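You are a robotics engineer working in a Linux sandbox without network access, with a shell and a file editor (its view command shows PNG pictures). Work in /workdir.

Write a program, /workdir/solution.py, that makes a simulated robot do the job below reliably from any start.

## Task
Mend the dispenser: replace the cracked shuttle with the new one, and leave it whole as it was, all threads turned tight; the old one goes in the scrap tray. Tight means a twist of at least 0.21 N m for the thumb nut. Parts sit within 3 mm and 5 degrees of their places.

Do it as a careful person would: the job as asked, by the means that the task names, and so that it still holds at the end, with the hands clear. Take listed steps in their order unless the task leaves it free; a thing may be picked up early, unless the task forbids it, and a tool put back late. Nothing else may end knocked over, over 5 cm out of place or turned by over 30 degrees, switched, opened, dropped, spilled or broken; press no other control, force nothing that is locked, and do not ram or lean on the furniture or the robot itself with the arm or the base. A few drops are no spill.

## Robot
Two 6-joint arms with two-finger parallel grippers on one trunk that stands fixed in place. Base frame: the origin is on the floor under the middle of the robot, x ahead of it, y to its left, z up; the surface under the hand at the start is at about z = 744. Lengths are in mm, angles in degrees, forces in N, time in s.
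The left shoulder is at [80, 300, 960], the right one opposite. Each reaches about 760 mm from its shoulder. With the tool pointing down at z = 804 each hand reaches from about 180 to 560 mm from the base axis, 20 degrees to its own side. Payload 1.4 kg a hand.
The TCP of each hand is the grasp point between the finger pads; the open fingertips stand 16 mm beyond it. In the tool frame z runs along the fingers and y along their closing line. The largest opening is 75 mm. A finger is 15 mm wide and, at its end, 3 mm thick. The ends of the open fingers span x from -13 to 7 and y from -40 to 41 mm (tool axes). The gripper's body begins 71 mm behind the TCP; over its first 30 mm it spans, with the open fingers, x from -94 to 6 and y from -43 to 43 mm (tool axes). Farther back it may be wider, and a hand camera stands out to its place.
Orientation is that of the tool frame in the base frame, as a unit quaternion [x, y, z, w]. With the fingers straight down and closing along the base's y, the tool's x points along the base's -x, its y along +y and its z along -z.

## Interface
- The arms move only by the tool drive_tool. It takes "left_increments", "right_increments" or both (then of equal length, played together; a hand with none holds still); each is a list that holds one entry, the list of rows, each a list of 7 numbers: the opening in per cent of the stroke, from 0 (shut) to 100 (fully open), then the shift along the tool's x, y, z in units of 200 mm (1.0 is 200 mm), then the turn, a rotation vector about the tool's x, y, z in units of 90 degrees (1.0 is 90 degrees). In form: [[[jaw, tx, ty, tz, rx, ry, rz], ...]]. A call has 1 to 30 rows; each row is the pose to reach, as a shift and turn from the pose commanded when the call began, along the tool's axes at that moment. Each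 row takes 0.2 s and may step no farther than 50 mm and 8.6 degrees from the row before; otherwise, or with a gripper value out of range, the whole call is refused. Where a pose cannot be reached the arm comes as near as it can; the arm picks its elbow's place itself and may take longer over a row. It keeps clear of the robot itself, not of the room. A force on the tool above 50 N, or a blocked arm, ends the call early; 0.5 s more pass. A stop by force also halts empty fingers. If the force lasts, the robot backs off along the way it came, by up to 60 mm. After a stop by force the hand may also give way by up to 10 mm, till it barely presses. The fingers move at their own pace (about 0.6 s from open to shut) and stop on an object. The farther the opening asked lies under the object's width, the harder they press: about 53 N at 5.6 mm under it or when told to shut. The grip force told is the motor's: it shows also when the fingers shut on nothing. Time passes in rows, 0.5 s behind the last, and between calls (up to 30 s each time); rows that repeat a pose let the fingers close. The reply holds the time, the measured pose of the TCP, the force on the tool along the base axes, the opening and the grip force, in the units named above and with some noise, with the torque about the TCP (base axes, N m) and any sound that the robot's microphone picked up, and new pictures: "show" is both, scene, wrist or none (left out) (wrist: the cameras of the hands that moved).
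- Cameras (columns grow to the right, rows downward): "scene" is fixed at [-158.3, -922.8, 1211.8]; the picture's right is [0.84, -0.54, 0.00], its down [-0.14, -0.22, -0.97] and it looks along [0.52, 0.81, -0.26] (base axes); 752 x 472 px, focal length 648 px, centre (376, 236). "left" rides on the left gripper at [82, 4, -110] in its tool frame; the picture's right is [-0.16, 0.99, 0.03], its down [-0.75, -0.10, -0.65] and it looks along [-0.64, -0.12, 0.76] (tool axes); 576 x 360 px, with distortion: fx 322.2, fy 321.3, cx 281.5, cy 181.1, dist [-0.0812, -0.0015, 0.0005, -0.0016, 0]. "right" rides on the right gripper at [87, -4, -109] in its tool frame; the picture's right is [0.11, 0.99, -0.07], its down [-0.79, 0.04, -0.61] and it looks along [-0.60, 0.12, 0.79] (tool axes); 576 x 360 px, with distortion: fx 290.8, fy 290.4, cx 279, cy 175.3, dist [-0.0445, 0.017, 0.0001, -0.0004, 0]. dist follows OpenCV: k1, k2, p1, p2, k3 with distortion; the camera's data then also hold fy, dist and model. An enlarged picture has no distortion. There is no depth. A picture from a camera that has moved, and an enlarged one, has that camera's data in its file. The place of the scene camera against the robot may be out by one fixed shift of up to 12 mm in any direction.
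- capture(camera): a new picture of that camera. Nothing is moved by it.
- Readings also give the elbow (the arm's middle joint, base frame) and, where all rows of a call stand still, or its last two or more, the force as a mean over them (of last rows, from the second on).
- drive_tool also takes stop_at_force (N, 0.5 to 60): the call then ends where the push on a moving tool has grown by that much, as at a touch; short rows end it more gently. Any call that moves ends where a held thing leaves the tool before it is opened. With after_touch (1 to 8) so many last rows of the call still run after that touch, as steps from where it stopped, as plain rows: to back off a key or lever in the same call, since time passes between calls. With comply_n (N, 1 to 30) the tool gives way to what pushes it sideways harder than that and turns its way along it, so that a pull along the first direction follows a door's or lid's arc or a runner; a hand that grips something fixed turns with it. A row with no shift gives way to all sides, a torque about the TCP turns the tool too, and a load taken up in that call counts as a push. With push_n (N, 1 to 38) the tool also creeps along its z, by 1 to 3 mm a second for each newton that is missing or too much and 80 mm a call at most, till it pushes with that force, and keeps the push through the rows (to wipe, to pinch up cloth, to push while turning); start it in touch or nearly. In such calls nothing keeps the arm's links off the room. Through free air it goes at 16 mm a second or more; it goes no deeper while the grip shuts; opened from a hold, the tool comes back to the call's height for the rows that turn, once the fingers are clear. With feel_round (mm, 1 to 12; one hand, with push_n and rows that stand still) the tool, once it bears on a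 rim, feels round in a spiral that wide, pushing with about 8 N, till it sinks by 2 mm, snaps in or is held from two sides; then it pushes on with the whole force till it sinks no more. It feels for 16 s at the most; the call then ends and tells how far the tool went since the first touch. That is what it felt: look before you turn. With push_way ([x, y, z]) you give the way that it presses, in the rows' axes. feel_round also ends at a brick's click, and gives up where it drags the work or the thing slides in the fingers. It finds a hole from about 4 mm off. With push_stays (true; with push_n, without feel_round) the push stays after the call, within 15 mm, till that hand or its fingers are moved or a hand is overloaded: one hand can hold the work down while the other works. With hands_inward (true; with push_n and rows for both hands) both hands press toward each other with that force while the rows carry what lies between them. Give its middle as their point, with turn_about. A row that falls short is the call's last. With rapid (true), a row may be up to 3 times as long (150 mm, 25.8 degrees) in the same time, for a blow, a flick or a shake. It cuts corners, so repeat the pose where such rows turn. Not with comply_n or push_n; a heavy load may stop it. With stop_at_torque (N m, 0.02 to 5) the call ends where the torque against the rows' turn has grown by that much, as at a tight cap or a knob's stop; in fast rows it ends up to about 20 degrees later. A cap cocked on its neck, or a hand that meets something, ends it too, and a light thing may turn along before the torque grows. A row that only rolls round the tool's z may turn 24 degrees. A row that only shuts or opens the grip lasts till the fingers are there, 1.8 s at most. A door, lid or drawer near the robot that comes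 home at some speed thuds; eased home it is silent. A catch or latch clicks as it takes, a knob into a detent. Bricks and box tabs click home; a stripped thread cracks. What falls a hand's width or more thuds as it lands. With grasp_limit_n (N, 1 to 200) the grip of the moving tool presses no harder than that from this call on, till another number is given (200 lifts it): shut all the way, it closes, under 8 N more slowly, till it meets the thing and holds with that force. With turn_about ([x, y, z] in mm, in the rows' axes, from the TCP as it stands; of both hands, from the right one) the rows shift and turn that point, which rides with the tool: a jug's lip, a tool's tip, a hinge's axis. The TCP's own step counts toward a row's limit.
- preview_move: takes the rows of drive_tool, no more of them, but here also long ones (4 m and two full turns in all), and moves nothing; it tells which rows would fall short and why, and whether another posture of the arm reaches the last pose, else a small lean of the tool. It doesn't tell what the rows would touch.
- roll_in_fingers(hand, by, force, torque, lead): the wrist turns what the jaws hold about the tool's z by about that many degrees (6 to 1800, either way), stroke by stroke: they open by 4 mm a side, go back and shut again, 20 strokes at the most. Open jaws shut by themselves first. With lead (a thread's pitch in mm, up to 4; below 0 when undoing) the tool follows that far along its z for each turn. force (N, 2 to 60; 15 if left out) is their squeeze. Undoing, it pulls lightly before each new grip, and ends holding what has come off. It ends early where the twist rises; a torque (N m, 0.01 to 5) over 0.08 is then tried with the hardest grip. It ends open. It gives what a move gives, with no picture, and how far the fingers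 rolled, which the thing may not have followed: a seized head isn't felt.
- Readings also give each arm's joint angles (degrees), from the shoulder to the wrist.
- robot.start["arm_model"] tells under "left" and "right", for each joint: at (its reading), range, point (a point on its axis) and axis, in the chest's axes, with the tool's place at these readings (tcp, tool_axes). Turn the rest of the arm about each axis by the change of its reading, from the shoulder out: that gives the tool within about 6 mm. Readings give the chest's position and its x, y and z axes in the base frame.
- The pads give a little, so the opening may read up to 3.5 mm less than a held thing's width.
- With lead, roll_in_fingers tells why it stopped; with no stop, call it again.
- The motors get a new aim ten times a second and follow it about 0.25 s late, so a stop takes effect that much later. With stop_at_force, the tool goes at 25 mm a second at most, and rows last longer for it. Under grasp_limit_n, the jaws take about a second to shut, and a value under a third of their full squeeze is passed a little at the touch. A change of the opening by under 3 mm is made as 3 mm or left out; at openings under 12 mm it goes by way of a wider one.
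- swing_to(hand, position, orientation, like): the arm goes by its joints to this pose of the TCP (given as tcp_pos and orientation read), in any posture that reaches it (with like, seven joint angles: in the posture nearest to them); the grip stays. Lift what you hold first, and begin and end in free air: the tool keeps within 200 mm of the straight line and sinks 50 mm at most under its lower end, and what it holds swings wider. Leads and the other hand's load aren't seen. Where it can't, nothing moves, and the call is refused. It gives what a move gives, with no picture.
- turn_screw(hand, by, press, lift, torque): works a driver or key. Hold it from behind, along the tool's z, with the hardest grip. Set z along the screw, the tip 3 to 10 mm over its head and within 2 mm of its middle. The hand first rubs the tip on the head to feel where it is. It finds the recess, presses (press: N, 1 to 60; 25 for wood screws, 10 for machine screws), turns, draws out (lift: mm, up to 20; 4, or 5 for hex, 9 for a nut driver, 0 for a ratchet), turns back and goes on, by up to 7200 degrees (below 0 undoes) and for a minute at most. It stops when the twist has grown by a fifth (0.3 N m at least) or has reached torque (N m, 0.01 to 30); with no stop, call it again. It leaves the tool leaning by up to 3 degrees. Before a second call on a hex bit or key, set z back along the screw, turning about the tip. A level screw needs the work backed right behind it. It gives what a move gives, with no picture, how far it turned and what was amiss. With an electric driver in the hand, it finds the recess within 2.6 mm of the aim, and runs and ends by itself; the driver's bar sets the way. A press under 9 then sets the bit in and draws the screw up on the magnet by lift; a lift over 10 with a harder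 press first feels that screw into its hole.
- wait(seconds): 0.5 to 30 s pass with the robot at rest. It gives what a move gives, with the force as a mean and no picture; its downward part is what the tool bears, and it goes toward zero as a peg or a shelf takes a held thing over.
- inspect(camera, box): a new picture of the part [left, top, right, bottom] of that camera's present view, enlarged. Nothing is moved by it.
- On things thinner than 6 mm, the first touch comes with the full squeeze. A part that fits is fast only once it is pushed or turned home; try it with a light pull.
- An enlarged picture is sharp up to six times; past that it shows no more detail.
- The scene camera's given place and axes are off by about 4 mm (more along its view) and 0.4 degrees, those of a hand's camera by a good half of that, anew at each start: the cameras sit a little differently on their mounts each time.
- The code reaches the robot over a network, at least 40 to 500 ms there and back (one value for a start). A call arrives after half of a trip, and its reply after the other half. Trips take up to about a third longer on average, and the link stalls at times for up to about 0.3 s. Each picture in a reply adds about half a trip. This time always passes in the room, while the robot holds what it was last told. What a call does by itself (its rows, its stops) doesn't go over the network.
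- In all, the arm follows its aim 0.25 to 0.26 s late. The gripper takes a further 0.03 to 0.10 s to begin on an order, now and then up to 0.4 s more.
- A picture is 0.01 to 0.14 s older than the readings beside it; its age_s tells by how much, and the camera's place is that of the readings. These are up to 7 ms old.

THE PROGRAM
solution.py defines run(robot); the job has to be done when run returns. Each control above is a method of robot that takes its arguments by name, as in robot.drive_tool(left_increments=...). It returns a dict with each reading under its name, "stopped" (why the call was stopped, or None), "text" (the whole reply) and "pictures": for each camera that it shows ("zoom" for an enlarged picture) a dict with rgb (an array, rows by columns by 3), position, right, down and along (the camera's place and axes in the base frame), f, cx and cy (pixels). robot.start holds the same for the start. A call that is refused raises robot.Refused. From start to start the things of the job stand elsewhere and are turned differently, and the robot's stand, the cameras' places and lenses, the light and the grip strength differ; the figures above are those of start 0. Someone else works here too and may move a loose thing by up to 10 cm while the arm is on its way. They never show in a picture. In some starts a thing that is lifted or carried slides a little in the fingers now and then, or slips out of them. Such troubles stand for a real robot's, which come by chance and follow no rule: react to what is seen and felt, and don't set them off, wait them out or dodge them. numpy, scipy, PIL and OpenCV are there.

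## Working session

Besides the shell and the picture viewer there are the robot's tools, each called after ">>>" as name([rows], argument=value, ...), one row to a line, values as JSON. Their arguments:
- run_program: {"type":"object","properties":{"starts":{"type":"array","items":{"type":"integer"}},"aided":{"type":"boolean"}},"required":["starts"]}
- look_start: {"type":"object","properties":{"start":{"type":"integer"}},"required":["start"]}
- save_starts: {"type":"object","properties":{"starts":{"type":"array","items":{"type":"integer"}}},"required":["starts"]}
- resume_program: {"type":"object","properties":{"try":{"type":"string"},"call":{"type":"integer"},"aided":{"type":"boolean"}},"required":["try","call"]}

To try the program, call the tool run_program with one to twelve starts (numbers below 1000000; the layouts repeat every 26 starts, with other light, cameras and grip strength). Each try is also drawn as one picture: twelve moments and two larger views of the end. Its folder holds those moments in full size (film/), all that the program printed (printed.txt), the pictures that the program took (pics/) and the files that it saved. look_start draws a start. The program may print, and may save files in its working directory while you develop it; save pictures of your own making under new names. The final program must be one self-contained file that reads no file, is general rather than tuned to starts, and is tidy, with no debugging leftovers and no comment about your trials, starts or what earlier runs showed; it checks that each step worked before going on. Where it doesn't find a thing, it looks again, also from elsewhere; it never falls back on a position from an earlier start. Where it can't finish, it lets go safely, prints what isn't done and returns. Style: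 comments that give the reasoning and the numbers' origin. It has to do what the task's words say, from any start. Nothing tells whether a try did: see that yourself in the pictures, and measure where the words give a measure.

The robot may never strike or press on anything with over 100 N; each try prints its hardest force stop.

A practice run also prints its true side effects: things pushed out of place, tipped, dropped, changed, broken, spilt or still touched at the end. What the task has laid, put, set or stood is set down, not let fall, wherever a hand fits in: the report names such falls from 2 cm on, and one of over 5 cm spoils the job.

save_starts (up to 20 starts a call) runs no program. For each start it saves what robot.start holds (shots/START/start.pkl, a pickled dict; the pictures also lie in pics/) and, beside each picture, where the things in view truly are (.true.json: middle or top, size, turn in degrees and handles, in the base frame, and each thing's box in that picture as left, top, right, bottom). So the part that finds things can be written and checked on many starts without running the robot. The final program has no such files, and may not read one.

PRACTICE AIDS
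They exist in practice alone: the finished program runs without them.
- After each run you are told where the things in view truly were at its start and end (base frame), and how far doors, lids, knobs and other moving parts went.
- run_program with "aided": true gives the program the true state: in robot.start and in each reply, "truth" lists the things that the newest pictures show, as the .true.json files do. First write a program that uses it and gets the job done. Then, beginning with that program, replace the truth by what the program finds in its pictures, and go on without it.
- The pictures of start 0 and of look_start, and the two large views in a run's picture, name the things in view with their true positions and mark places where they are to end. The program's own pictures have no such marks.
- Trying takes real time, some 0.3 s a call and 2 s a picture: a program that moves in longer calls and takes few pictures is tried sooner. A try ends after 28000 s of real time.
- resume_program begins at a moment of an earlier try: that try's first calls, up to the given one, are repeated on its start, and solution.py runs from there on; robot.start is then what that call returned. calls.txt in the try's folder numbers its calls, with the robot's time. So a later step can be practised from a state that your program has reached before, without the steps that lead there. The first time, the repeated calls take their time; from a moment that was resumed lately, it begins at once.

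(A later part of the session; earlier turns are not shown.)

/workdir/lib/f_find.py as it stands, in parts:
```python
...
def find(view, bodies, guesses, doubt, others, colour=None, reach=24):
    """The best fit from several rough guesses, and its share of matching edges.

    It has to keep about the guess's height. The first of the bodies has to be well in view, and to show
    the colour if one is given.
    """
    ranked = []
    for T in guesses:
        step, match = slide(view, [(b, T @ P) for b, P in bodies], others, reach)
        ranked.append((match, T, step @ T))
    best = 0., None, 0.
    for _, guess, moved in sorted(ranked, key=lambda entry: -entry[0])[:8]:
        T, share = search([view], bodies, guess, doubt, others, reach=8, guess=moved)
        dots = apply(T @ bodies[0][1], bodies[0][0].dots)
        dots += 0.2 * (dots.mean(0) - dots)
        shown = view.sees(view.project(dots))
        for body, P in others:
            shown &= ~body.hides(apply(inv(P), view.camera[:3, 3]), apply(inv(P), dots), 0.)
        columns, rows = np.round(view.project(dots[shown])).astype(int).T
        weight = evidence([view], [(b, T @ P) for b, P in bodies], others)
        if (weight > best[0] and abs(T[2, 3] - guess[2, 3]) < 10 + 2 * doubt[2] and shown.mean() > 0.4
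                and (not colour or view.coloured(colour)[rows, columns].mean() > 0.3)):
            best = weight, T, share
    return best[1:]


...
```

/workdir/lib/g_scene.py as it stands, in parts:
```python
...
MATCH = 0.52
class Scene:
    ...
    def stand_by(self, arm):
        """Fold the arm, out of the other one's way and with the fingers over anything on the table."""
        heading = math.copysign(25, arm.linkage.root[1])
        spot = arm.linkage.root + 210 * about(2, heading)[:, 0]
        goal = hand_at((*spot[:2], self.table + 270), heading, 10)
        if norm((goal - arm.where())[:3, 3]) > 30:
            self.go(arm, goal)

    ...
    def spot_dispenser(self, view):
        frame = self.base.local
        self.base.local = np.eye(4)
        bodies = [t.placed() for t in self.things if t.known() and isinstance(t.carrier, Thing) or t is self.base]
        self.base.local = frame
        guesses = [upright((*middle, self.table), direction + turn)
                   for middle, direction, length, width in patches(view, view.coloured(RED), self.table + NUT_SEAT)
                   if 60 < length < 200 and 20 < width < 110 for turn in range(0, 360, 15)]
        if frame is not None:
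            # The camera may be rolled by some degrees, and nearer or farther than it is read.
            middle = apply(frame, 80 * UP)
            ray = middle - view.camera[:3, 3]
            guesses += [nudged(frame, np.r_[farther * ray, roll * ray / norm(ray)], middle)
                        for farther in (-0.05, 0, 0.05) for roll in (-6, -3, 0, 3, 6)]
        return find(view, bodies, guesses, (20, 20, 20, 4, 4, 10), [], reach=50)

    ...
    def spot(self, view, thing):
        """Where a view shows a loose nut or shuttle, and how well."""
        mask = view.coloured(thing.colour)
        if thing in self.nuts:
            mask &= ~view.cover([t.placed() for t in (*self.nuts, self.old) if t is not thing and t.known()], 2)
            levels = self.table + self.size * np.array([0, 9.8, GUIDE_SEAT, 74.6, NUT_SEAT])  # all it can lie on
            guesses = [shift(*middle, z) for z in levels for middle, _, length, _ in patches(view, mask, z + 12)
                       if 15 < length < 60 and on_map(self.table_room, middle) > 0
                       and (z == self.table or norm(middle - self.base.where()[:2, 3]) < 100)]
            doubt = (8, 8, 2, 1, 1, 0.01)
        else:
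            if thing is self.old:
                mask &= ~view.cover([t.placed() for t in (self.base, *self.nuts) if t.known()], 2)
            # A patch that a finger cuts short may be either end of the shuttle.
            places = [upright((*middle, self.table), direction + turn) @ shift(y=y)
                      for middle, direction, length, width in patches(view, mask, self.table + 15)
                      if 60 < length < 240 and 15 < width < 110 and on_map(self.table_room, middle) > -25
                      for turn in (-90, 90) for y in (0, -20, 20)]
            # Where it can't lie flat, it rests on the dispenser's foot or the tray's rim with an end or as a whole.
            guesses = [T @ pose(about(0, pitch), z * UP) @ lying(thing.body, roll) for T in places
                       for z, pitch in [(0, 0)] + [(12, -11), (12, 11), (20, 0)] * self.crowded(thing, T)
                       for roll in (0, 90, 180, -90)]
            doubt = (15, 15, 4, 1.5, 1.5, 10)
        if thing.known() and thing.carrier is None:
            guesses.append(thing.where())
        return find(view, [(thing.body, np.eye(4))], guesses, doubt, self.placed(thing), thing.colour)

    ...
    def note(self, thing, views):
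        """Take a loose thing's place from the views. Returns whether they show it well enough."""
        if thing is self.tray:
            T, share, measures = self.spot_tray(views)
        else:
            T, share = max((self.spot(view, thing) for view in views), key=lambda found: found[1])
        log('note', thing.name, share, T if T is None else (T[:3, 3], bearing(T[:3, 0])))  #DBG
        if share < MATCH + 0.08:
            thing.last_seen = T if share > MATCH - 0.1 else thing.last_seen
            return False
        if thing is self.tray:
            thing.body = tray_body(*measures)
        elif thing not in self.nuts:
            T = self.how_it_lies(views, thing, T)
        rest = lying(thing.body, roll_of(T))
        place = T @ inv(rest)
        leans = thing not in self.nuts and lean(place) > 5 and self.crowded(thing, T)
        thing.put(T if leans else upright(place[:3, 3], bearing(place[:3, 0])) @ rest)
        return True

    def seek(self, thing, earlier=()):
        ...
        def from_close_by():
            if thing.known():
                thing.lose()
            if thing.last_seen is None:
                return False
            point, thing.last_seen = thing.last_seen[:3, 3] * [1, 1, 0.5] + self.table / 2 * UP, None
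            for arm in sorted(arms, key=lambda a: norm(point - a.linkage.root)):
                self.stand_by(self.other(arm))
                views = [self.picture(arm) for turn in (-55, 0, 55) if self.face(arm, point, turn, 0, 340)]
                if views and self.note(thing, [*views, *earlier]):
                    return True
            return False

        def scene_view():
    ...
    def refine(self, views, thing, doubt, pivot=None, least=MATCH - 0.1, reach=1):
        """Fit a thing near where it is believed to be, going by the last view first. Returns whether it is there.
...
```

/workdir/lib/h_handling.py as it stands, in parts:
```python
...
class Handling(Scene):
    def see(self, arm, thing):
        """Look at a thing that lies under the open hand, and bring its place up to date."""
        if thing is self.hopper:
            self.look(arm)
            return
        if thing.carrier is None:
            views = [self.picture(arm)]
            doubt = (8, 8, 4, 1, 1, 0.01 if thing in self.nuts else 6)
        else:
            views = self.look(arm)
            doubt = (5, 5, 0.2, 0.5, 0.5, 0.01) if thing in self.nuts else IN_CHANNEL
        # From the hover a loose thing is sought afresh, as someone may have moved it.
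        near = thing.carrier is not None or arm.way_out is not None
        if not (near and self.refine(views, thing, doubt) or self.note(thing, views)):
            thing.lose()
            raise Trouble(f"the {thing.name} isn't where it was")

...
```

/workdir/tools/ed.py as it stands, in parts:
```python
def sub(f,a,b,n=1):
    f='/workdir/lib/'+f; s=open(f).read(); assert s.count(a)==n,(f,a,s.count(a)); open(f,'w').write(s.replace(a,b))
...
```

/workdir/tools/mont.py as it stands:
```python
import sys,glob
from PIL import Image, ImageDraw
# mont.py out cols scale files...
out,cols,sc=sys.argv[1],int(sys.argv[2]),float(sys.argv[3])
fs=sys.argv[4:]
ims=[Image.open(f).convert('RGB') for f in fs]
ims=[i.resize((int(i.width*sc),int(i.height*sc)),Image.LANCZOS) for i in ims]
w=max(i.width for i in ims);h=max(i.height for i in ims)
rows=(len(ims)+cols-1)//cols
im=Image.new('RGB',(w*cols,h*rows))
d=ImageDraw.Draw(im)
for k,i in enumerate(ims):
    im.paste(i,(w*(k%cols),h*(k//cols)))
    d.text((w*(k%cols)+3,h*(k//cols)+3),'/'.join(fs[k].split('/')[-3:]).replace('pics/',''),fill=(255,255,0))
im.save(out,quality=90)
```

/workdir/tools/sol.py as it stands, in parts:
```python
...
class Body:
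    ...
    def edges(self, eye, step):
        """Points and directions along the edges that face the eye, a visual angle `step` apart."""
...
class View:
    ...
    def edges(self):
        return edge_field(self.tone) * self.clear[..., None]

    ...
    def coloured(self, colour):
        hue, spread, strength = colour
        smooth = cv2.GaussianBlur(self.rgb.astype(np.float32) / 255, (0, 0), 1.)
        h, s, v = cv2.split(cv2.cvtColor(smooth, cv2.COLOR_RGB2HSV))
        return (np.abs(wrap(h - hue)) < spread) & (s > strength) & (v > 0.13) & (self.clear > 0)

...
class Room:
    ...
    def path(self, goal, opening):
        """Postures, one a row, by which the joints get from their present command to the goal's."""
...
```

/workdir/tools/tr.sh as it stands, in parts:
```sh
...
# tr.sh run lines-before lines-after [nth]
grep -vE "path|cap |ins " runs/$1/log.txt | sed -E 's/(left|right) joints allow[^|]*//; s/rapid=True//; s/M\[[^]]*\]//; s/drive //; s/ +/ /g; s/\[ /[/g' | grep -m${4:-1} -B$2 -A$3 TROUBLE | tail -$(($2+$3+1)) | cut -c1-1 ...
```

View /tmp/v.png

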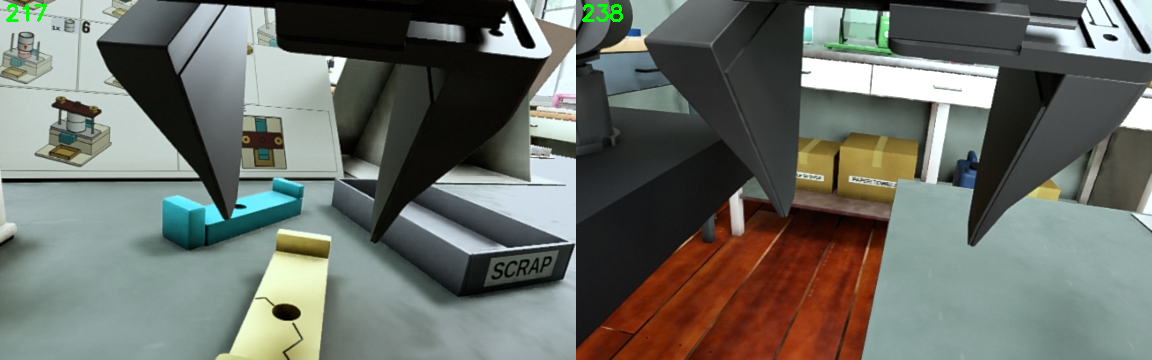

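```bash
cd /workdir && sed -n 497,530p runs/024_start129/log.txt | grep -v "path\|cap " | cut -c1-150; grep -n "class Thing" -A40 lib/b_shapes.py
```

```text
    #218 drive R 6r rapid=True t549.4 p[306.6,-51.0,914.6] F[-0.4,1.6,-2.0] M[-0.01,-0.07,-0.07] w74.8 g0.1 
    #220 drive R 5r rapid=True t551.6 p[333.7,-132.3,919.1] F[-2.2,-0.4,-0.5] M[0.04,0.01,-0.07] w74.8 g0.1 
    #222 drive R 5r rapid=True t554.0 p[414.7,-159.9,923.1] F[-2.6,-0.4,-1.1] M[-0.03,-0.01,-0.08] w74.8 g0.1 
    note cracked shuttle 0.87 (array([305.36, 455.77, 730.7 ]), -3.766875860609353)
    votes [18. 17. 17. 17. 12.  3.  8.  6.]
    PLAN 0.51 left tilt 12.0 [ 0.   -2.35 21.41] (array([398.  , -62.  , 731.77]), -125.37272470584105)
    #224 drive R 14r rapid=True t567.4 p[250.1,-394.8,1022.5] F[-0.1,1.0,-1.1] M[-0.08,-0.01,-0.02] w74.8 g0.1 
    #225 drive L 9r rapid=True t570.0 p[315.1,452.9,802.8] F[1.9,1.2,0.8] M[-0.09,0.03,-0.06] w58.1 g0.0 
    note cracked shuttle 0.0 None
    TROUBLE scrapping the cracked shuttle the cracked shuttle isn't where it was
    #227 drive L 10r rapid=True t573.4 p[231.3,506.7,907.7] F[0.7,-0.7,-1.9] M[0.11,-0.06,0.05] w75.0 g0.2 
    #229 drive L 5r rapid=True t575.7 p[198.8,410.9,953.8] F[1.5,2.3,-1.2] M[0.0,-0.12,-0.02] w75.0 g0.2 
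    #231 drive L 5r rapid=True t578.0 p[290.7,362.1,912.5] F[-1.8,0.3,0.4] M[-0.01,-0.01,-0.09] w75.0 g0.0 
    note cracked shuttle 0.49 (array([361.24, -29.58, 762.56]), 17.701180983039432)
    #233 drive L 6r rapid=True t580.8 p[258.1,389.1,1020.1] F[-1.4,-2.1,-3.9] M[0.02,-0.09,0.06] w75.0 g0.0 
    #234 drive R 30r rapid=True t587.6 p[327.4,185.3,903.6] F[2.3,3.1,1.0] M[-0.1,0.03,0.02] w74.8 g0.1 
    #235 drive R 3r rapid=True t589.0 p[259.8,243.1,877.7] F[-2.2,-7.4,-1.4] M[-0.06,-0.02,0.04] w74.8 g0.2 
157:class Thing:
158-    """A body, and where it is believed to be: on a carrier (a thing or a hand), on the table, or unknown."""
159-
160-    def __init__(self, name, carrier=None, local=None, colour=None):
161-        self.name, self.carrier, self.local, self.colour = name, carrier, local, colour
162-        self.body, self.width, self.last_seen = None, None, None
163-
164-    def known(self):
165-        return self.local is not None and (not isinstance(self.carrier, Thing) or self.carrier.known())
166-
167-    def where(self):
168-        return self.local if self.carrier is None else self.carrier.where() @ self.local
169-
170-    def put(self, T, carrier=None):
171-        self.carrier, self.local = carrier, T if carrier is None else inv(carrier.where()) @ T
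172-
173-    @contextlib.contextmanager
174-    def supposed(self, T):
175-        """For planning: believe for a while that the thing is at T."""
176-        believed = self.carrier, self.local
177-        self.put(T)
178-        try:
179-            yield
180-        finally:
181-            self.carrier, self.local = believed
182-
183-    def lose(self):
184-        self.last_seen, self.carrier, self.local = self.where(), None, None
185-
186-    def placed(self):
187-        return self.body, self.where()
```

```bash
cd /workdir && python3 - <<'E'
import sys; sys.path.insert(0,'tools')
from ed import *
sub('lib/f_find.py','''"""The best fit from several rough guesses, and its share of matching edges.

    It has to keep about the guess's height. The first of the bodies has to be well in view, and to show
    the colour if one is given.
    """''','''"""The best fit from several rough guesses: its evidence, its pose, and its share of matching edges.

    It has to keep about the guess's height. The first of the bodies has to be well in view, and to show
    the colour if one is given, be it at half its strength: a face looks pale from a low angle.
    """
    tinged = view.coloured((*colour[:2], colour[2] / 2)) if colour else view.clear''')
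sub('lib/f_find.py','''                and (not colour or view.coloured(colour)[rows, columns].mean() > 0.3)):
            best = weight, T, share
    return best[1:]''','''                and tinged[rows, columns].mean() > 0.3):
            best = weight, T, share
    return best''')
sub('lib/g_scene.py','''(20, 20, 20, 4, 4, 10), [], reach=50)''','''(20, 20, 20, 4, 4, 10), [], reach=50)[1:]''')
sub('lib/g_scene.py','''"""Where a view shows a loose nut or shuttle, and how well."""''','''"""Where a view shows a loose nut or shuttle, as find() tells it."""''')
sub('lib/g_scene.py','''            T, share = max((self.spot(view, thing) for view in views), key=lambda found: found[1])''','''            _, T, share = max((self.spot(view, thing) for view in views), key=lambda found: found[0])''')
sub('lib/g_scene.py','''                if views and self.note(thing, [*views, *earlier]):
                    return True
''','''                if views and self.note(thing, [*views, *earlier]):
                    return True
                self.stand_by(arm)
''')
sub('lib/h_handling.py','''        if not (near and self.refine(views, thing, doubt) or self.note(thing, views)):''','''        if not (near and self.refine(views, thing, doubt) or self.note(thing, views)
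                or self.refine(views, thing, doubt, least=MATCH + 0.18)):''')
E
for s in 130 131 132 135 137 138; do echo "== $s"; grep -E "EXCHANGE|GAP|STOP|NOSE|ENTER|TROUBLE|refine new|HOME|DROP" runs/024_start$s/log.txt | sed -E 's/ +/ /g' | awk '/GAP/{p=1} p' | head -${N:-46} | cut -c1-100; done 2>&1 | head -150
```

```text
== 130
 GAP True -0.37
 DROP cracked shuttle [ 34.1 -142.04 50.4 ] room 105.05
 TROUBLE scrapping the cracked shuttle test drop
 EXCHANGE 1.0 left -1 66 0
 refine new shuttle 0.84 [ 0.25 0.31 0.76 -0.13 0.39 -0. ]
 refine new shuttle 0.81 [-0.09 -0.87 -0. -0.08 -0. -0.05]
 refine new shuttle 0.87 [ 0.55 -0.88 0.57 0.29 -0.19 -0.41]
 DROP new shuttle [ 1.8 -137.96 95.99] room 87.86
 TROUBLE fitting the new shuttle test drop
 EXCHANGE 1.0 left -1 66 0
 refine new shuttle 0.74 [-1.3 -4.13 0.14 -0.99 0.41 0.09]
 refine new shuttle 0.69 [ 2.13 -0.36 -2.39 0.94 -0.2 -1.18]
 DROP new shuttle [ -5.67 -115.04 56.66] room 100.15
 TROUBLE fitting the new shuttle test drop
 EXCHANGE 1.0 left -1 66 0
 refine new shuttle 0.89 [-1.27 2.7 -1.55 1.01 0.71 0.22]
 refine new shuttle 0.91 [ 0.06 0.74 -0.27 0.33 -0.41 -0.17]
 refine new shuttle 0.69 [ 1.04 -3.01 0.21 -0.12 -0.13 0.06]
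 refine new shuttle 0.71 [ 2.65 -0.28 -0.6 0.32 -0.16 -1.68]
 GAP True 1.8
 refine new shuttle 0.86 [ 0.63 -0.24 0.39 0.27 -0.06 -0.27]
 STOP 0.42 [-1.92 0.08 0.58]
 NOSE -10 [ 3.83 -6.48 0.82]
 ENTER 1.8 2 [ 3.49 -4.11 -4.02]
 ENTER 1.8 5 [-0.01 -4.85 -6.8 ]
 GAP True 1.77
 refine new shuttle 0.87 [-0.17 -0.6 0.21 -0.25 0.02 0.04]
 STOP 0.56 [-0.6 0.05 0.43]
 NOSE -10 [ 2.18 -6.5 1.09]
 ENTER 0.6 2 [ 3.34 -4.6 -5.2 ]
 ENTER 0.6 5 [ -2.23 -5.7 -10.94]
 GAP True 2.19
 refine new shuttle 0.78 [ 1.52 -0.37 0.15 -0.08 -0.1 -0.6 ]
 STOP 0.51 [-0.63 -0.02 -0.08]
 NOSE -10 [ 3.73 -6.65 2.84]
 ENTER 3.0 2 [ 3.88 -4.69 -3.76]
 GAP True 2.1
 refine new shuttle 0.85 [-1.04 0.25 -0.63 -0.01 0.05 0.39]
 STOP 0.56 [0.47 0.07 0.7 ]
 NOSE -10 [ 2.75 -5.42 2.69]
 ENTER 1.8 2 [ 4.78 -5.16 -5.47]
 GAP True 1.89
 refine new shuttle 0.83 [-0.56 -0. 0.04 -0.63 0.01 0.27]
 STOP 0.0 [ 0. -0. 0.]
 NOSE -10 [ 2.95 -5.92 0.18]
 ENTER -0.6 2 [ 3.43 -4.66 -7.76]
== 131
 GAP True 2.67
 DROP cracked shuttle [223.15 21.05 120.33] room 82.13
 TROUBLE scrapping the cracked shuttle test drop
 EXCHANGE 1.0 right 1 66 0
 refine new shuttle 0.73 [-0.03 -8.3 8.42 0.92 -0.28 0.86]
 refine new shuttle 0.88 [ 0.15 -1.45 1.32 -0.41 -0.31 -0.19]
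 refine new shuttle 0.8 [-0.47 -0.47 -0.14 0.2 0.04 0.32]
 DROP new shuttle [-151.72 21.55 41.62] room 154.46
 TROUBLE fitting the new shuttle test drop
 EXCHANGE 1.0 right 1 66 0
 TROUBLE fitting the new shuttle the new shuttle lies otherwise than it seemed
 EXCHANGE 1.0 right 1 66 0
 refine new shuttle 0.8 [-1.6 -1.78 -0.1 0.33 0.18 0.07]
 refine new shuttle 0.82 [-0.04 0.55 -0.07 0.19 0.26 0.27]
 DROP new shuttle [-197.15 21.73 24.72] room 147.07
 TROUBLE fitting the new shuttle test drop
 EXCHANGE 1.0 right 1 66 0
 refine new shuttle 0.75 [ 0.11 -0.23 0.74 -0.33 0.08 0.15]
 refine new shuttle 0.6 [-0.82 -0.05 -1.14 0.49 -1.13 0.59]
 GAP True 0.36
 refine new shuttle 0.66 [-0.98 3.8 -0.01 0.01 -0.37 0.47]
 STOP 0.39 [0.45 0.19 1.22]
 NOSE -10 [ 3.46 -5.81 2.42]
 ENTER 1.8 2 [4.29 0.6 0.98]
 ENTER 1.8 5 [-5.26 3.85 1.94]
 ENTER 1.8 12 [-3.25 11.64 2.65]
 ENTER 1.8 20 [-2.86 18.33 1.45]
 refine new shuttle 0.66 [ 0.42 -3.19 0.95 -0.56 0. -0. ]
 refine new shuttle 0.84 [-0.12 -4.4 -0.33 0.45 0. -0.11]
 HOME -6.88
 TROUBLE fitting the new shuttle the new shuttle isn't home
 EXCHANGE 1.0 right 1 66 0
 refine new shuttle 0.74 [-0.06 0.68 0.04 0.08 0. -0.05]
 refine new shuttle 0.77 [-0.04 3.96 0.34 -0.44 -0. 0. ]
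 refine new shuttle 0.73 [ 0.15 -4.5 -0.29 0.45 -0. 0. ]
 HOME -4.89
 TROUBLE fitting the new shuttle the new shuttle isn't home
 EXCHANGE 1.0 right 1 66 0
 refine new shuttle 0.79 [-0.1 0.24 0.03 0.1 0. -0.05]
 refine new shuttle 0.67 [-0.06 3.11 0.05 -0.2 -0. -0. ]
 refine new shuttle 0.8 [ 0.04 -3.89 -0.29 0.41 0. -0.07]
 HOME -4.61
 TROUBLE fitting the new shuttle the new shuttle isn't home
 EXCHANGE 1.0 right 1 66 0
 refine new shuttle 0.8 [-0.09 0.15 -0.02 0.15 0. -0.03]
 refine new shuttle 0.81 [ 0.4 0.37 0.27 -0.5 0. 0.17]
== 132
 GAP True 0.18
 DROP cracked shuttle [149. -55.97 50.5 ] room 99.32
 TROUBLE scrapping the cracked shuttle test drop
 EXCHANGE 0.96 right 1 66 0
 refine new shuttle 0.84 [-0.43 -3.76 1.24 -0.16 -0.48 -0.08]
 DROP new shuttle [156.4 -52.26 152.34] room 99.32
 TROUBLE fitting the new shuttle test drop
 EXCHANGE 0.96 right 1 66 0
 refine new shuttle 0.93 [-1.45 -0.45 1.03 -0.28 -0.19 0.21]
 refine new shuttle 0.61 [-0.19 0.47 -2.3 1.04 -0.1 0.17]
 GAP True -0.16
 refine new shuttle 0.69 [ 0.03 0.54 1.01 -0.24 -0.07 0.21]
 STOP 0.54 [-0.27 0.14 1.03]
 NOSE 10 [-3.42 -5.85 0.88]
 ENTER 1.8 2 [-4.73 1.77 2.74]
 ENTER 1.8 5 [1.19 4.67 2.43]
 DROP new shuttle [ 4.43 -72.97 49.73] room 160.44
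 TROUBLE fitting the new shuttle test drop
 EXCHANGE 0.98 right 1 66 0
 refine new shuttle 0.35 [ 1.14 -0.11 0.06 -0.09 0. 0.41]
 TROUBLE fitting the new shuttle the new shuttle isn't where it was
 EXCHANGE 0.98 right 1 66 0
 refine new shuttle 0.85 [ 1.41 0.78 -0.47 0.57 0.23 -0.37]
 refine new shuttle 0.83 [ 0.08 1.55 -0.44 0.43 -0.04 -0.1 ]
 refine new shuttle 0.75 [-0.84 -1.2 1.61 0.68 0.06 0.18]
 refine new shuttle 0.61 [-0.96 9.01 -2.53 0.38 0.1 1.17]
 GAP True 0.21
 refine new shuttle 0.74 [ 1.01 -8.76 0.62 -0.08 -0.08 -0.36]
 STOP 0.55 [1.77 0.11 1. ]
 NOSE 10 [-2.31 -5.97 1.54]
 ENTER 1.8 2 [-2.28 1.91 1.79]
 ENTER 1.8 5 [0.77 2.99 1.47]
 ENTER 1.8 12 [ 0.23 10.92 2.64]
 ENTER 1.8 20 [-0.95 18.88 2.49]
 refine new shuttle 0.72 [-0.16 1.71 1.2 -0.94 -0. -0.22]
 refine new shuttle 0.86 [-0.03 -2.48 -0.1 0.27 0. -0.03]
 HOME -2.77
 TROUBLE fitting the new shuttle the new shuttle isn't home
 EXCHANGE 0.96 right 1 66 0
 refine new shuttle 0.94 [-0.02 3.61 -0.14 0.24 0. -0.09]
 refine new shuttle 0.69 [ 0.01 -1.22 0.34 -0.24 0. -0.05]
 refine new shuttle 0.88 [-0.41 -0.16 -0.22 0.29 -0. -0.14]
 HOME -0.27
== 135
 GAP True 0.7
 DROP cracked shuttle [ 33.63 70.58 206.15] room 141.92
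 TROUBLE scrapping the cracked shuttle test drop
 TROUBLE scrapping the cracked shuttle the cracked shuttle has slipped out of the fingers
 EXCHANGE 0.95 right 1 66 0
 refine new shuttle 0.82 [ 0.6 -2.51 0.91 0.37 0.13 -0.22]
 DROP new shuttle [ 27.38 -33.81 198.92] room 150.89
 TROUBLE fitting the new shuttle test drop
 EXCHANGE 0.95 right 1 66 0
 refine new shuttle 0.93 [-1.33 -0.33 0.38 0.88 0.39 -0.14]
 refine new shuttle 0.89 [ 0.07 0.32 -0.16 -0.13 -0.57 -0.33]Traceback (most recent call last):
  File "<stdin>", line 3, in <module>
  File "/workdir/tools/ed.py", line 2, in sub
    f='/workdir/lib/'+f; s=open(f).read(); assert s.count(a)==n,(f,a,s.count(a)); open(f,'w').write(s.replace(a,b))
                           ~~~~^^^
FileNotFoundError: [Errno 2] No such file or directory: '/workdir/lib/lib/f_find.py'
```

```bash
cd /workdir && python3 - <<'E'
import sys; sys.path.insert(0,'tools')
from ed import *
sub('f_find.py','''"""The best fit from several rough guesses, and its share of matching edges.

    It has to keep about the guess's height. The first of the bodies has to be well in view, and to show
    the colour if one is given.
    """''','''"""The best fit from several rough guesses: its evidence, its pose, and its share of matching edges.

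    It has to keep about the guess's height. The first of the bodies has to be well in view, and to show
    the colour if one is given, be it at half its strength: a face looks pale from a low angle.
    """
    tinged = view.coloured((*colour[:2], colour[2] / 2)) if colour else view.clear''')
sub('f_find.py','''                and (not colour or view.coloured(colour)[rows, columns].mean() > 0.3)):
            best = weight, T, share
    return best[1:]''','''                and tinged[rows, columns].mean() > 0.3):
            best = weight, T, share
    return best''')
sub('g_scene.py','''(20, 20, 20, 4, 4, 10), [], reach=50)''','''(20, 20, 20, 4, 4, 10), [], reach=50)[1:]''')
sub('g_scene.py','''"""Where a view shows a loose nut or shuttle, and how well."""''','''"""Where a view shows a loose nut or shuttle, as find() tells it."""''')
sub('g_scene.py','''            T, share = max((self.spot(view, thing) for view in views), key=lambda found: found[1])''','''            _, T, share = max((self.spot(view, thing) for view in views), key=lambda found: found[0])''')
sub('g_scene.py','''                if views and self.note(thing, [*views, *earlier]):
                    return True
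''','''                if views and self.note(thing, [*views, *earlier]):
                    return True
                self.stand_by(arm)
''')
sub('h_handling.py','''        if not (near and self.refine(views, thing, doubt) or self.note(thing, views)):''','''        if not (near and self.refine(views, thing, doubt) or self.note(thing, views)
                or self.refine(views, thing, doubt, least=MATCH + 0.18)):''')
E
sed -n 95,155p lib/b_shapes.py; grep -nE "NOSE|ENTER|STOP|TROUBLE" runs/024_start130/log.txt | tail -32 | sed -E 's/ +/ /g' | cut -c1-90; ls runs/024_start130/o*stop*
```

```text
class Parts:
    """The dispenser's parts. The figures are the product's proportions, measured in enlarged pictures
    and stated for a plate length of 126 mm; `size` is this specimen's multiple of that.

    Dispenser frame: origin on the table under the hopper, x along the plates, y away from the bead cup.
    A nut's origin is the middle of its underside, a shuttle's the point of its underside that
    belongs under the hopper.
    """

    def __init__(self, size):
        self.size = size
        rods = [Prism(disc(2.9, x), 66.5, 163.6) for x in (-50, 50)]
        plate = rect(-63, 63, -26, 26, 5.4)
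        self.base = Body([Prism(rect(-66.7, 66.7, -86.8, 75.6), 3.5, 9.8),
                          Prism(rect(-29.7, 29.7, -78.4, -26), 9.8, 21.7),
                          Prism(rect(-27.4, 27.4, -76, -27), 9.8, 21.7, hole=True),
                          Prism(rect(-62.8, 62.8, -25.9, 72), 9.8, 49.6),
                          Prism(rect(-62.8, -16.9, -25.9, 72), 49.6, 66.5, seam=False),
                          Prism(rect(16.9, 62.8, -25.9, 72), 49.6, 66.5, seam=False)] + rods, size)
        self.guide = Body([Prism(plate, 66.6, 74.6)], size)
        self.top = Body([Prism(plate, 144.9, 152.6), Prism(disc(8.8), 152.6, 170.1),
                         Prism(disc(24.5), 74.6, 144.9)], size)
        self.nut = Body([Prism(disc(8), 0, 4), Prism(disc(12.5), 4, 15),
                         Prism(disc(3.6), 0, 15, hole=True)], size)
        self.shuttle = Body([Prism(rect(-16, 16, -46, 66), 0, 15.8),
                             Prism(rect(-15.6, 15.6, -59.5, -46.2), 0.3, 29.4),
                             Prism(rect(-15.9, 15.9, 58.2, 66), 15.8, 27.5, seam=False),
                             Prism(disc(6), 0, 15.8, hole=True)], size)


# Landmarks in the same frames and at the same size.
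ROD_X, ROD_TOP, NUT_SEAT, GUIDE_SEAT = 50., 164., 152.6, 66.6
CHANNEL_FLOOR, MOUTH = 50., -26.
NOSE, NOSE_HEIGHT, KNOB = 66., 19., -52.8
NUT_WIDTH, PLATE_WIDTH = 25., 52.
SHUTTLE_WIDTH, KNOB_WIDTH, BAR_HEIGHT = 32., 13.3, 15.8
TRAY_RIM, TRAY_FLOOR = 30., 4.


def spun(body, angle):
    """A shuttle rolled about the long axis of its bar."""
    middle = shift(z=BAR_HEIGHT / 2 * body.size)
    return middle @ pose(about(1, angle)) @ inv(middle)


def lying(body, angle):
    """A body's pose on the plane z = 0, rolled by an angle. A fallen shuttle may lie on its side or back."""
    return shift(z=-apply(spun(body, angle), body.starts)[:, 2].min()) @ spun(body, angle)


def roll_of(T):
    """How far a thing is rolled about its y, to the nearest quarter turn."""
    return wrap(90 * round(bearing((T[2, 2], -T[2, 0])) / 90))


def tray_body(half_width, half_length, height):
    """Four walls, 3 mm thick."""
    w, n = half_width, half_length
    walls = [rect(x - 1.5, x + 1.5, -n, n) for x in (-w, w)] + [rect(-w, w, y - 1.5, y + 1.5) for y in (-n, n)]
    return Body([Prism(wall, 0, height) for wall in walls] + [Prism(rect(-w, w, -n, n), 0, 1.)])

393: TROUBLE scrapping the cracked shuttle test drop
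517: TROUBLE fitting the new shuttle test drop
604: TROUBLE fitting the new shuttle test drop
750: STOP 0.42 [-1.92 0.08 0.58]
755: NOSE -10 [ 3.83 -6.48 0.82]
758: ENTER 1.8 2 [ 3.49 -4.11 -4.02]
761: ENTER 1.8 5 [-0.01 -4.85 -6.8 ]
774: STOP 0.56 [-0.6 0.05 0.43]
779: NOSE -10 [ 2.18 -6.5 1.09]
782: ENTER 0.6 2 [ 3.34 -4.6 -5.2 ]
785: ENTER 0.6 5 [ -2.23 -5.7 -10.94]
802: STOP 0.51 [-0.63 -0.02 -0.08]
811: NOSE -10 [ 3.73 -6.65 2.84]
814: ENTER 3.0 2 [ 3.88 -4.69 -3.76]
825: STOP 0.56 [0.47 0.07 0.7 ]
828: NOSE -10 [ 2.75 -5.42 2.69]
831: ENTER 1.8 2 [ 4.78 -5.16 -5.47]
844: STOP 0.0 [ 0. -0. 0.]
847: NOSE -10 [ 2.95 -5.92 0.18]
850: ENTER -0.6 2 [ 3.43 -4.66 -7.76]
853: ENTER -0.6 5 [ 0.97 -5.28 -9.04]
866: STOP 0.78 [0.77 0.04 0.61]
871: NOSE -10 [ 3.14 -6.33 4.05]
874: ENTER 4.2 2 [ 3.57 -4.71 -2.38]
878: TROUBLE fitting the new shuttle the new shuttle doesn't go into the channel
1011: STOP 0.51 [-2.9 0.26 2.38]
1016: NOSE -10 [ 3.55 -6.13 0.72]
1019: ENTER 1.8 2 [4.2 1.7 1.07]
1022: ENTER 1.8 5 [0.41 3.11 0.74]
1025: ENTER 1.8 12 [ 0.29 12.04 1.23]
1028: ENTER 1.8 20 [ 1.69 19.15 -0.19]
runs/024_start130/o0339_stop.jpg
runs/024_start130/o0348_stop.jpg
runs/024_start130/o0359_stop.jpg
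runs/024_start130/o0368_stop.jpg
runs/024_start130/o0375_stop.jpg
runs/024_start130/o0383_stop.jpg
runs/024_start130/o0449_stop.jpg
```

```bash
cd /workdir && sed -n 700,762p runs/024_start130/log.txt | grep -v "path\|cap \|ins " | sed -E 's/rapid=True//; s/M\[[^]]*\]//; s/ +/ /g' | cut -c1-120 | tail -42; ls runs/024_start130/ | grep -E "o033[5-9]|o038[0-3]|o044[5-9]"; python3 tools/mont.py /tmp/v.png 2 0.65 runs/024_start130/o0339_stop.jpg runs/024_start130/o0339_new.jpg runs/024_start130/o0449_stop.jpg runs/024_start130/o0449_new.jpg
```

```text
 look left 0.83 res [ 5.4 0.26 -4.45 0.38 0.93 0.13] moved [5.56 0.14]
 #328 drive L 6r t726.2 p[494.3,242.9,846.3] F[0.4,0.3,-4.9] w53.2 g52.9 
 glide miss [-0.56 -0.57 1.02 -0.09 0.07 -0.12]
 LIFT 3.56 1.03 6.75
 #329 drive L 6r t728.1 p[494.5,243.4,846.8] F[2.9,0.1,-4.8] w53.2 g52.3 
 glide miss [-0.75 -1.07 0.57 -0.16 -0.01 0.15]
 LIFT 3.67 0.66 6.75
 look left 0.82 res [ 4.63 0.48 -3.74 -0.29 0.09 0.22] moved [4.79 0.22]
 refine new shuttle 0.71 [ 2.65 -0.28 -0.6 0.32 -0.16 -1.68]
 #331 drive R 8r t731.3 p[391.0,101.3,808.7] F[-1.4,-0.8,-1.7] w32.7 g53.6 
 glide miss [ 4.36 4.82 7.43 1.18 -1.18 -0.22]
 #332 drive R 6r t733.2 p[394.2,105.3,813.1] F[-0.3,-0.9,-1.0] w32.7 g53.2 
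 glide miss [ 1.32 0.84 2.85 0.39 -0.56 -0.05]
 #333 drive R 7r t735.4 p[394.4,105.7,815.2] F[0.1,0.1,-1.1] w32.7 g52.8 
 glide miss [ 1.18 0.43 0.66 0.29 -0.07 0.1 ]
 look right 0.83 res [-1.4 0.06 1.21 -0.88 0.45 -0.33] moved [0.74 0.33]
 refine hopper 0.91 [-1.71 -0.04 -1.78 -0.03 1.25 0. ]
 GAP True 1.8
 #336 drive L 6r t738.6 p[494.9,242.3,847.6] F[1.7,0.6,-5.4] w53.2 g53.1 
 glide miss [-0.38 -0.23 0.98 0.29 0.19 -0.01]
 LIFT 3.67 0.73 6.75
 #337 drive L 6r t740.5 p[495.0,242.5,847.6] F[0.8,-0.3,-4.7] w53.2 g52.6 
 glide miss [-0.47 -0.44 1. 0.19 -0.05 0. ]
 LIFT 3.75 0.93 6.75
 #338 drive L 6r t742.5 p[494.8,241.6,848.0] F[2.8,0.4,-5.6] w53.2 g52.7 
 glide miss [-0.3 0.47 0.58 0.23 0.21 0.07]
 LIFT 3.86 0.35 6.75
 look left 0.81 res [ 4.6 2.02 -3.85 -0.28 0.15 0.38] moved [5.29 0.38]
 refine new shuttle 0.86 [ 0.63 -0.24 0.39 0.27 -0.06 -0.27]
 STOP 0.42 [-1.92 0.08 0.58]
 #340 drive R 6r t745.1 p[398.0,106.5,813.6] F[0.7,0.3,-1.5] w32.7 g53.1 
 glide miss [0.97 0.74 1.28 0.12 0.06 0.12]
 #341 drive R 6r t747.1 p[399.0,106.9,814.2] F[0.1,-0.7,-1.6] w32.7 g53.0 
 glide miss [-0.05 0.34 0.7 0.19 -0.02 0. ]
 NOSE -10 [ 3.83 -6.48 0.82]
 #342 drive R 8r t749.5 p[401.0,108.9,812.3] F[0.0,-0.6,0.6] w32.7 g53.1 
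 glide miss [ 3.92 4.05 2.95 1.26 -0.7 -0.17]
 ENTER 1.8 2 [ 3.49 -4.11 -4.02]
 #343 drive R 8r t751.8 p[397.5,112.6,811.0] F[1.6,2.7,-1.7] w32.7 g53.1 
 glide miss [ 3.35 9.27 4.52 2.12 -0.79 0.55]
 ENTER 1.8 5 [-0.01 -4.85 -6.8 ]
 #344 drive R 7r t754.0 p[395.4,103.6,811.6] F[-0.2,-0.2,-1.7] w32.7 g52.7 
o0335_hop.jpg
o0339_new.jpg
o0339_stop.jpg
o0382_hop.jpg
o0383_new.jpg
o0383_stop.jpg
o0447_hop.jpg
o0449_new.jpg
o0449_stop.jpg
```

View /tmp/v.png

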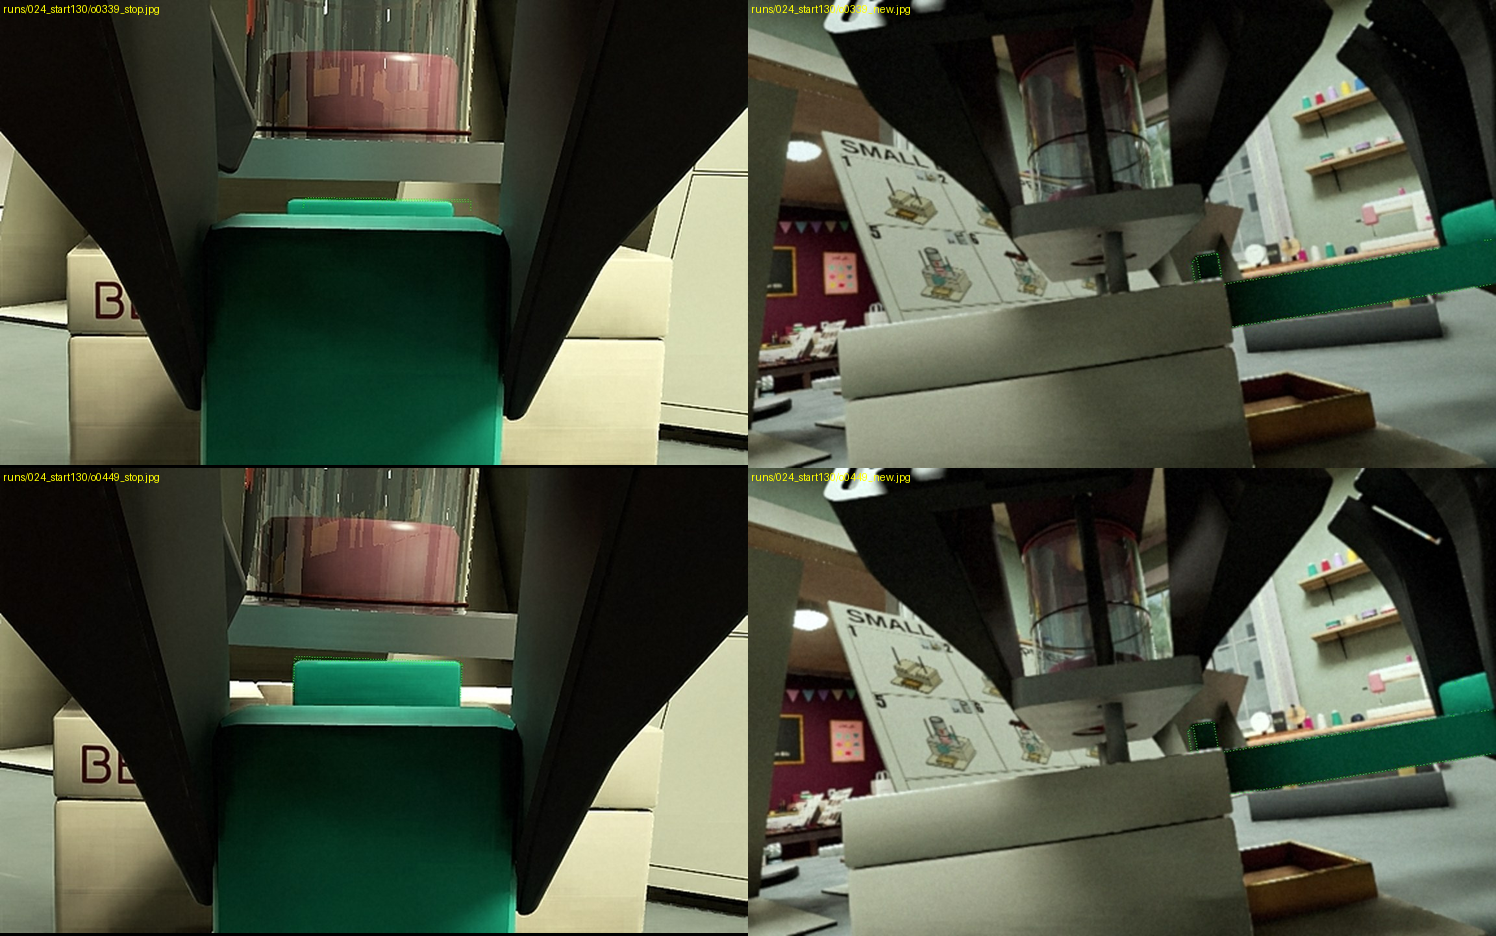

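```bash
cd /workdir && for s in 131 132 135 137 138; do echo "== $s"; grep -nE -B3 "refine new" runs/024_start$s/log.txt | grep -E "cap |refine new" | sed -E 's/ +/ /g' | awk '/cap/{c=$2" "$4} /refine/{print c, $5,$6,$7,$8,$9,$10,$11,$12}' | tail -${N:-14} | tr '\n' ';' | cut -c1-900; echo; ls runs/024_start$s/o*stop* | sed 's/.*\/o//; s/_stop.jpg//' | tr '\n' ' '; echo; done
```

```text
== 131
#297 left 0.75 [ 0.11 -0.23 0.74 -0.33 0.08 0.15];#318 right 0.6 [-0.82 -0.05 -1.14 0.49 -1.13 0.59] ;#323 right 0.66 [-0.98 3.8 -0.01 0.01 -0.37 0.47] ;#335 left 0.66 [ 0.42 -3.19 0.95 -0.56 0. -0.;#345 left 0.84 [-0.12 -4.4 -0.33 0.45 0. -0.11] ;#347 left 0.74 [-0.06 0.68 0.04 0.08 0. -0.05] ;#351 left 0.77 [-0.04 3.96 0.34 -0.44 -0. 0. ];#359 left 0.73 [ 0.15 -4.5 -0.29 0.45 -0. 0.;#361 left 0.79 [-0.1 0.24 0.03 0.1 0. -0.05] ;#364 left 0.67 [-0.06 3.11 0.05 -0.2 -0. -0. ];#372 left 0.8 [ 0.04 -3.89 -0.29 0.41 0. -0.07];#374 left 0.8 [-0.09 0.15 -0.02 0.15 0. -0.03] ;#378 left 0.81 [ 0.4 0.37 0.27 -0.5 0. 0.17];#386 left 0.77 [ 0.41 -1.81 -0.26 0.36 0. 0.06];

0323 
== 132
#248 left 0.93 [-1.45 -0.45 1.03 -0.28 -0.19 0.21] ;#269 right 0.61 [-0.19 0.47 -2.3 1.04 -0.1 0.17] ;#275 right 0.69 [ 0.03 0.54 1.01 -0.24 -0.07 0.21];#288 left 0.35 [ 1.14 -0.11 0.06 -0.09 0. 0.41];#299 left 0.85 [ 1.41 0.78 -0.47 0.57 0.23 -0.37];#303 left 0.83 [ 0.08 1.55 -0.44 0.43 -0.04 -0.1;#316 left 0.75 [-0.84 -1.2 1.61 0.68 0.06 0.18] ;#337 right 0.61 [-0.96 9.01 -2.53 0.38 0.1 1.17] ;#343 right 0.74 [ 1.01 -8.76 0.62 -0.08 -0.08 -0.36];#354 left 0.72 [-0.16 1.71 1.2 -0.94 -0. -0.22] ;#363 left 0.86 [-0.03 -2.48 -0.1 0.27 0. -0.03] ;#365 left 0.94 [-0.02 3.61 -0.14 0.24 0. -0.09] ;#369 left 0.69 [ 0.01 -1.22 0.34 -0.24 0. -0.05];#377 left 0.88 [-0.41 -0.16 -0.22 0.29 -0. -0.14] ;

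0275 0343 
== 135
#579 right 0.85 [-0.07 -0.36 0.04 0.15 -0.33 0.26] ;#610 left 0.85 [-0.95 -2.89 1.6 0.48 0.42 0.14] ;#636 right 0.7 [-1.51 1.42 -2.2 0.52 0.31 0.66] ;#641 right 0.88 [-1.79 -1.22 0.82 -0.52 0.24 0.64] ;#652 right 0.85 [-0.33 -7.66 0.26 -0.05 0.34 -0.09] ;#664 right 0.87 [-0.68 7.75 -0.06 0.36 0.04 0.42] ;#673 right 0.89 [-0.73 -0.57 -0.1 -0.51 0.01 0.47] ;#680 right 0.92 [-0.67 -0.34 -0.21 0.35 -0.13 0.5 ];#690 right 0.74 [ 0.71 0.55 -0.05 0.31 0.01 -0.41];#720 left 0.82 [-0.32 -1.97 2.04 0.62 0.25 0.1 ];#751 right 0.7 [-2.02 2.23 -2.69 0.61 0.26 0.73] ;#758 right 0.8 [-0.87 -2.08 0.83 -0.48 0.09 0.24] ;#768 left 0.76 [-0.11 0.76 0.39 -1.1 0. 0.09] ;#778 left 0.96 [ 0.84 2.58 -0.1 0.1 0. 0.26];

0334 0342 0350 0360 0367 0375 0437 0445 0453 0462 0469 0477 0537 0547 0556 0563 0572 0579 0641 0652 0664 0673 0680 0690 0758 
== 137
#288 left 0.82 [-3.36 1.99 1.09 0.08 0.49 0.42] ;#292 left 0.89 [-0.75 1.04 0.15 -0.19 0.56 -0.25] ;#306 left 0.85 [-0.73 0.22 0.52 -0.03 0.18 0.92] ;#310 left 0.88 [-1.26 1.06 -0.14 -0. -0.03 -0.66] ;#329 left 0.73 [ 1.2 -1.35 0.89 0.19 -0.46 -0.01];#348 right 0.7 [ 1.25 -1.63 0.63 -0.21 -0.07 -0.09];#369 left 0.42 [-0.38 -3.89 -5.86 -4.24 -0.26 0.31] ;#398 right 0.81 [-0.5 -1.42 0.4 0.54 0.25 0.06] ;#421 left 0.46 [-0.83 -2.15 -0.03 0.27 -0.29 0.26] ;#427 left 0.5 [-1.82 -2.65 -0.22 1.53 -1.54 0.88] ;#436 left 0.43 [ 0.05 0.65 -0.21 0.07 0.1 -0.13];#445 left 0.42 [-0.2 -1.1 0.1 0.24 -0.24 0.02] ;#456 right 0.67 [ 1.05 4.69 1.4 -0.85 0. 0.24];#465 right 0.97 [ 0.16 1.17 0.06 0.22 0. -0.;

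0427 0436 0445 
== 138
#209 left 0.73 [ 1.93 -3.81 1.42 -0.06 -0.55 -0.23];#228 right 0.76 [-0.1 -2.8 0.63 -0.32 -0.29 0.27] ;#247 right 0.72 [ 0. -3.08 1.28 -0.16 -0.12 0.01];#266 right 0.75 [-1.66 -2.99 -2.78 -0.22 0.06 0.3 ];#270 right 0.76 [-0.21 0.54 0.32 0.12 -0.2 -0.42] ;#283 right 0.75 [ 0.63 -1.51 0.8 -0.24 -0.42 0.05];#305 left 0.55 [ 1.53 -5.72 -1.53 1.44 -0.16 -0.87];#312 left 0.49 [ 0.96 -0.44 1.13 -1.03 -0.37 -0.16];#322 left 0.37 [ 0.13 -0.98 0.29 -0.77 -0.06 0.19];#350 right 0.88 [ 0.47 -1.69 -0.86 0.24 0.44 -0.24];#372 left 0.49 [ 1.57 -4.04 -1.37 1.36 0.41 -0.89];#378 left 0.48 [ 1.72 0.29 0.63 -0.58 -0.56 -0.52];#388 right 0.56 [-0.04 2.16 0.81 -0.61 0. -0.06] ;#397 right 0.71 [-0.81 1.91 -0.12 0.35 -0. -0.28] ;

0312 0378 
```

```bash
cd /workdir && R=runs/024_start; python3 tools/mont.py /tmp/v.png 3 0.5 ${R}137/o0369_new.jpg ${R}137/o0427_new.jpg ${R}138/o0305_new.jpg ${R}138/o0322_new.jpg ${R}132/o0337_new.jpg ${R}135/o0652_new.jpg ${R}135/o0334_stop.jpg ${R}135/o0453_stop.jpg ${R}135/o0673_stop.jpg; grep -E "NOSE|STOP|ENTER [-0-9.]+ 2 " runs/024_start135/log.txt | sed -E 's/ +/ /g' | tr '\n' ';' | cut -c1-1400
```

```text
 STOP 0.34 [-0.54 -0.04 -0.15]; NOSE 10 [-3.67 -6.33 1.49]; ENTER 1.8 2 [-3.46 -3.17 -0.05]; STOP 0.35 [-1.18 -0.02 0.09]; NOSE 10 [-4.73 -5.44 1.26]; ENTER 0.6 2 [-4.33 -3.22 -4.79]; STOP 0.59 [0.17 0.13 0.77]; NOSE 10 [-4.89 -5.34 3.64]; ENTER 3.0 2 [-2.66 -3.66 0.11]; STOP 0.35 [0.58 0.02 0.08]; NOSE 10 [-3.6 -5.85 1.4 ]; ENTER 1.8 2 [-2.91 -3.24 -3.08]; STOP 0.34 [0.09 0.06 0.37]; NOSE 10 [-2.76 -5.17 -1.29]; ENTER -0.6 2 [-3.16 -3.59 -4.43]; STOP 0.62 [-0.72 0.08 0.66]; NOSE 10 [-2.53 -4.5 4.1 ]; ENTER 4.2 2 [-1.57 -4.16 0.57]; STOP 0.0 [ 0.94 -0.23 -1.61]; NOSE 10 [-3.23 -5.38 1.35]; ENTER 1.8 2 [-3.3 -1.57 -0.81]; STOP 0.0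 [-0.23 -0.23 -1.47]; NOSE 10 [-3.49 -5.57 -0.48]; ENTER 0.6 2 [-1.73 -2.65 -2.31]; STOP 0.0 [-0.11 -0.24 -1.61]; NOSE 10 [-3.74 -4.83 3.46]; ENTER 3.0 2 [-1.88 -2.82 0.5 ]; STOP 0.0 [-0.17 -0.23 -1.51]; NOSE 10 [-2.87 -5.7 2.56]; ENTER 1.8 2 [-3.07 -4.08 -3.02]; STOP 0.0 [-0.52 -0.3 -1.86]; NOSE 10 [-4.36 -6.43 -1. ]; ENTER -0.6 2 [-2.7 -2.95 -5.44]; STOP 0.0 [-0.15 -0.2 -1.29]; NOSE 10 [-4.18 -6.16 3.1 ]; ENTER 4.2 2 [-3.66 -4.62 -1.58]; STOP 0.0 [ 1.07 -0.24 -1.63]; NOSE 10 [-3.11 -5.48 1.19]; ENTER 1.8 2 [-2. -2.62 -2.96]; STOP 0.0 [-0.12 -0.28 -1.78]; NOSE 10 [-3.76 -6.11 1.13]; ENTER 0.6 2 [-2.31 -2.13 -1.78]; STOP 0.0 [-0.02 -0.07 -0.46]; NOSE 10 [-2.27 -6.01 2.32]; ENTER 3.0 2 [-2.63 -2.76 -1.15]; STOP 0.0 [-0. 0. -0.]; NOSE 10 [-3.54 -5.84 1.91
```

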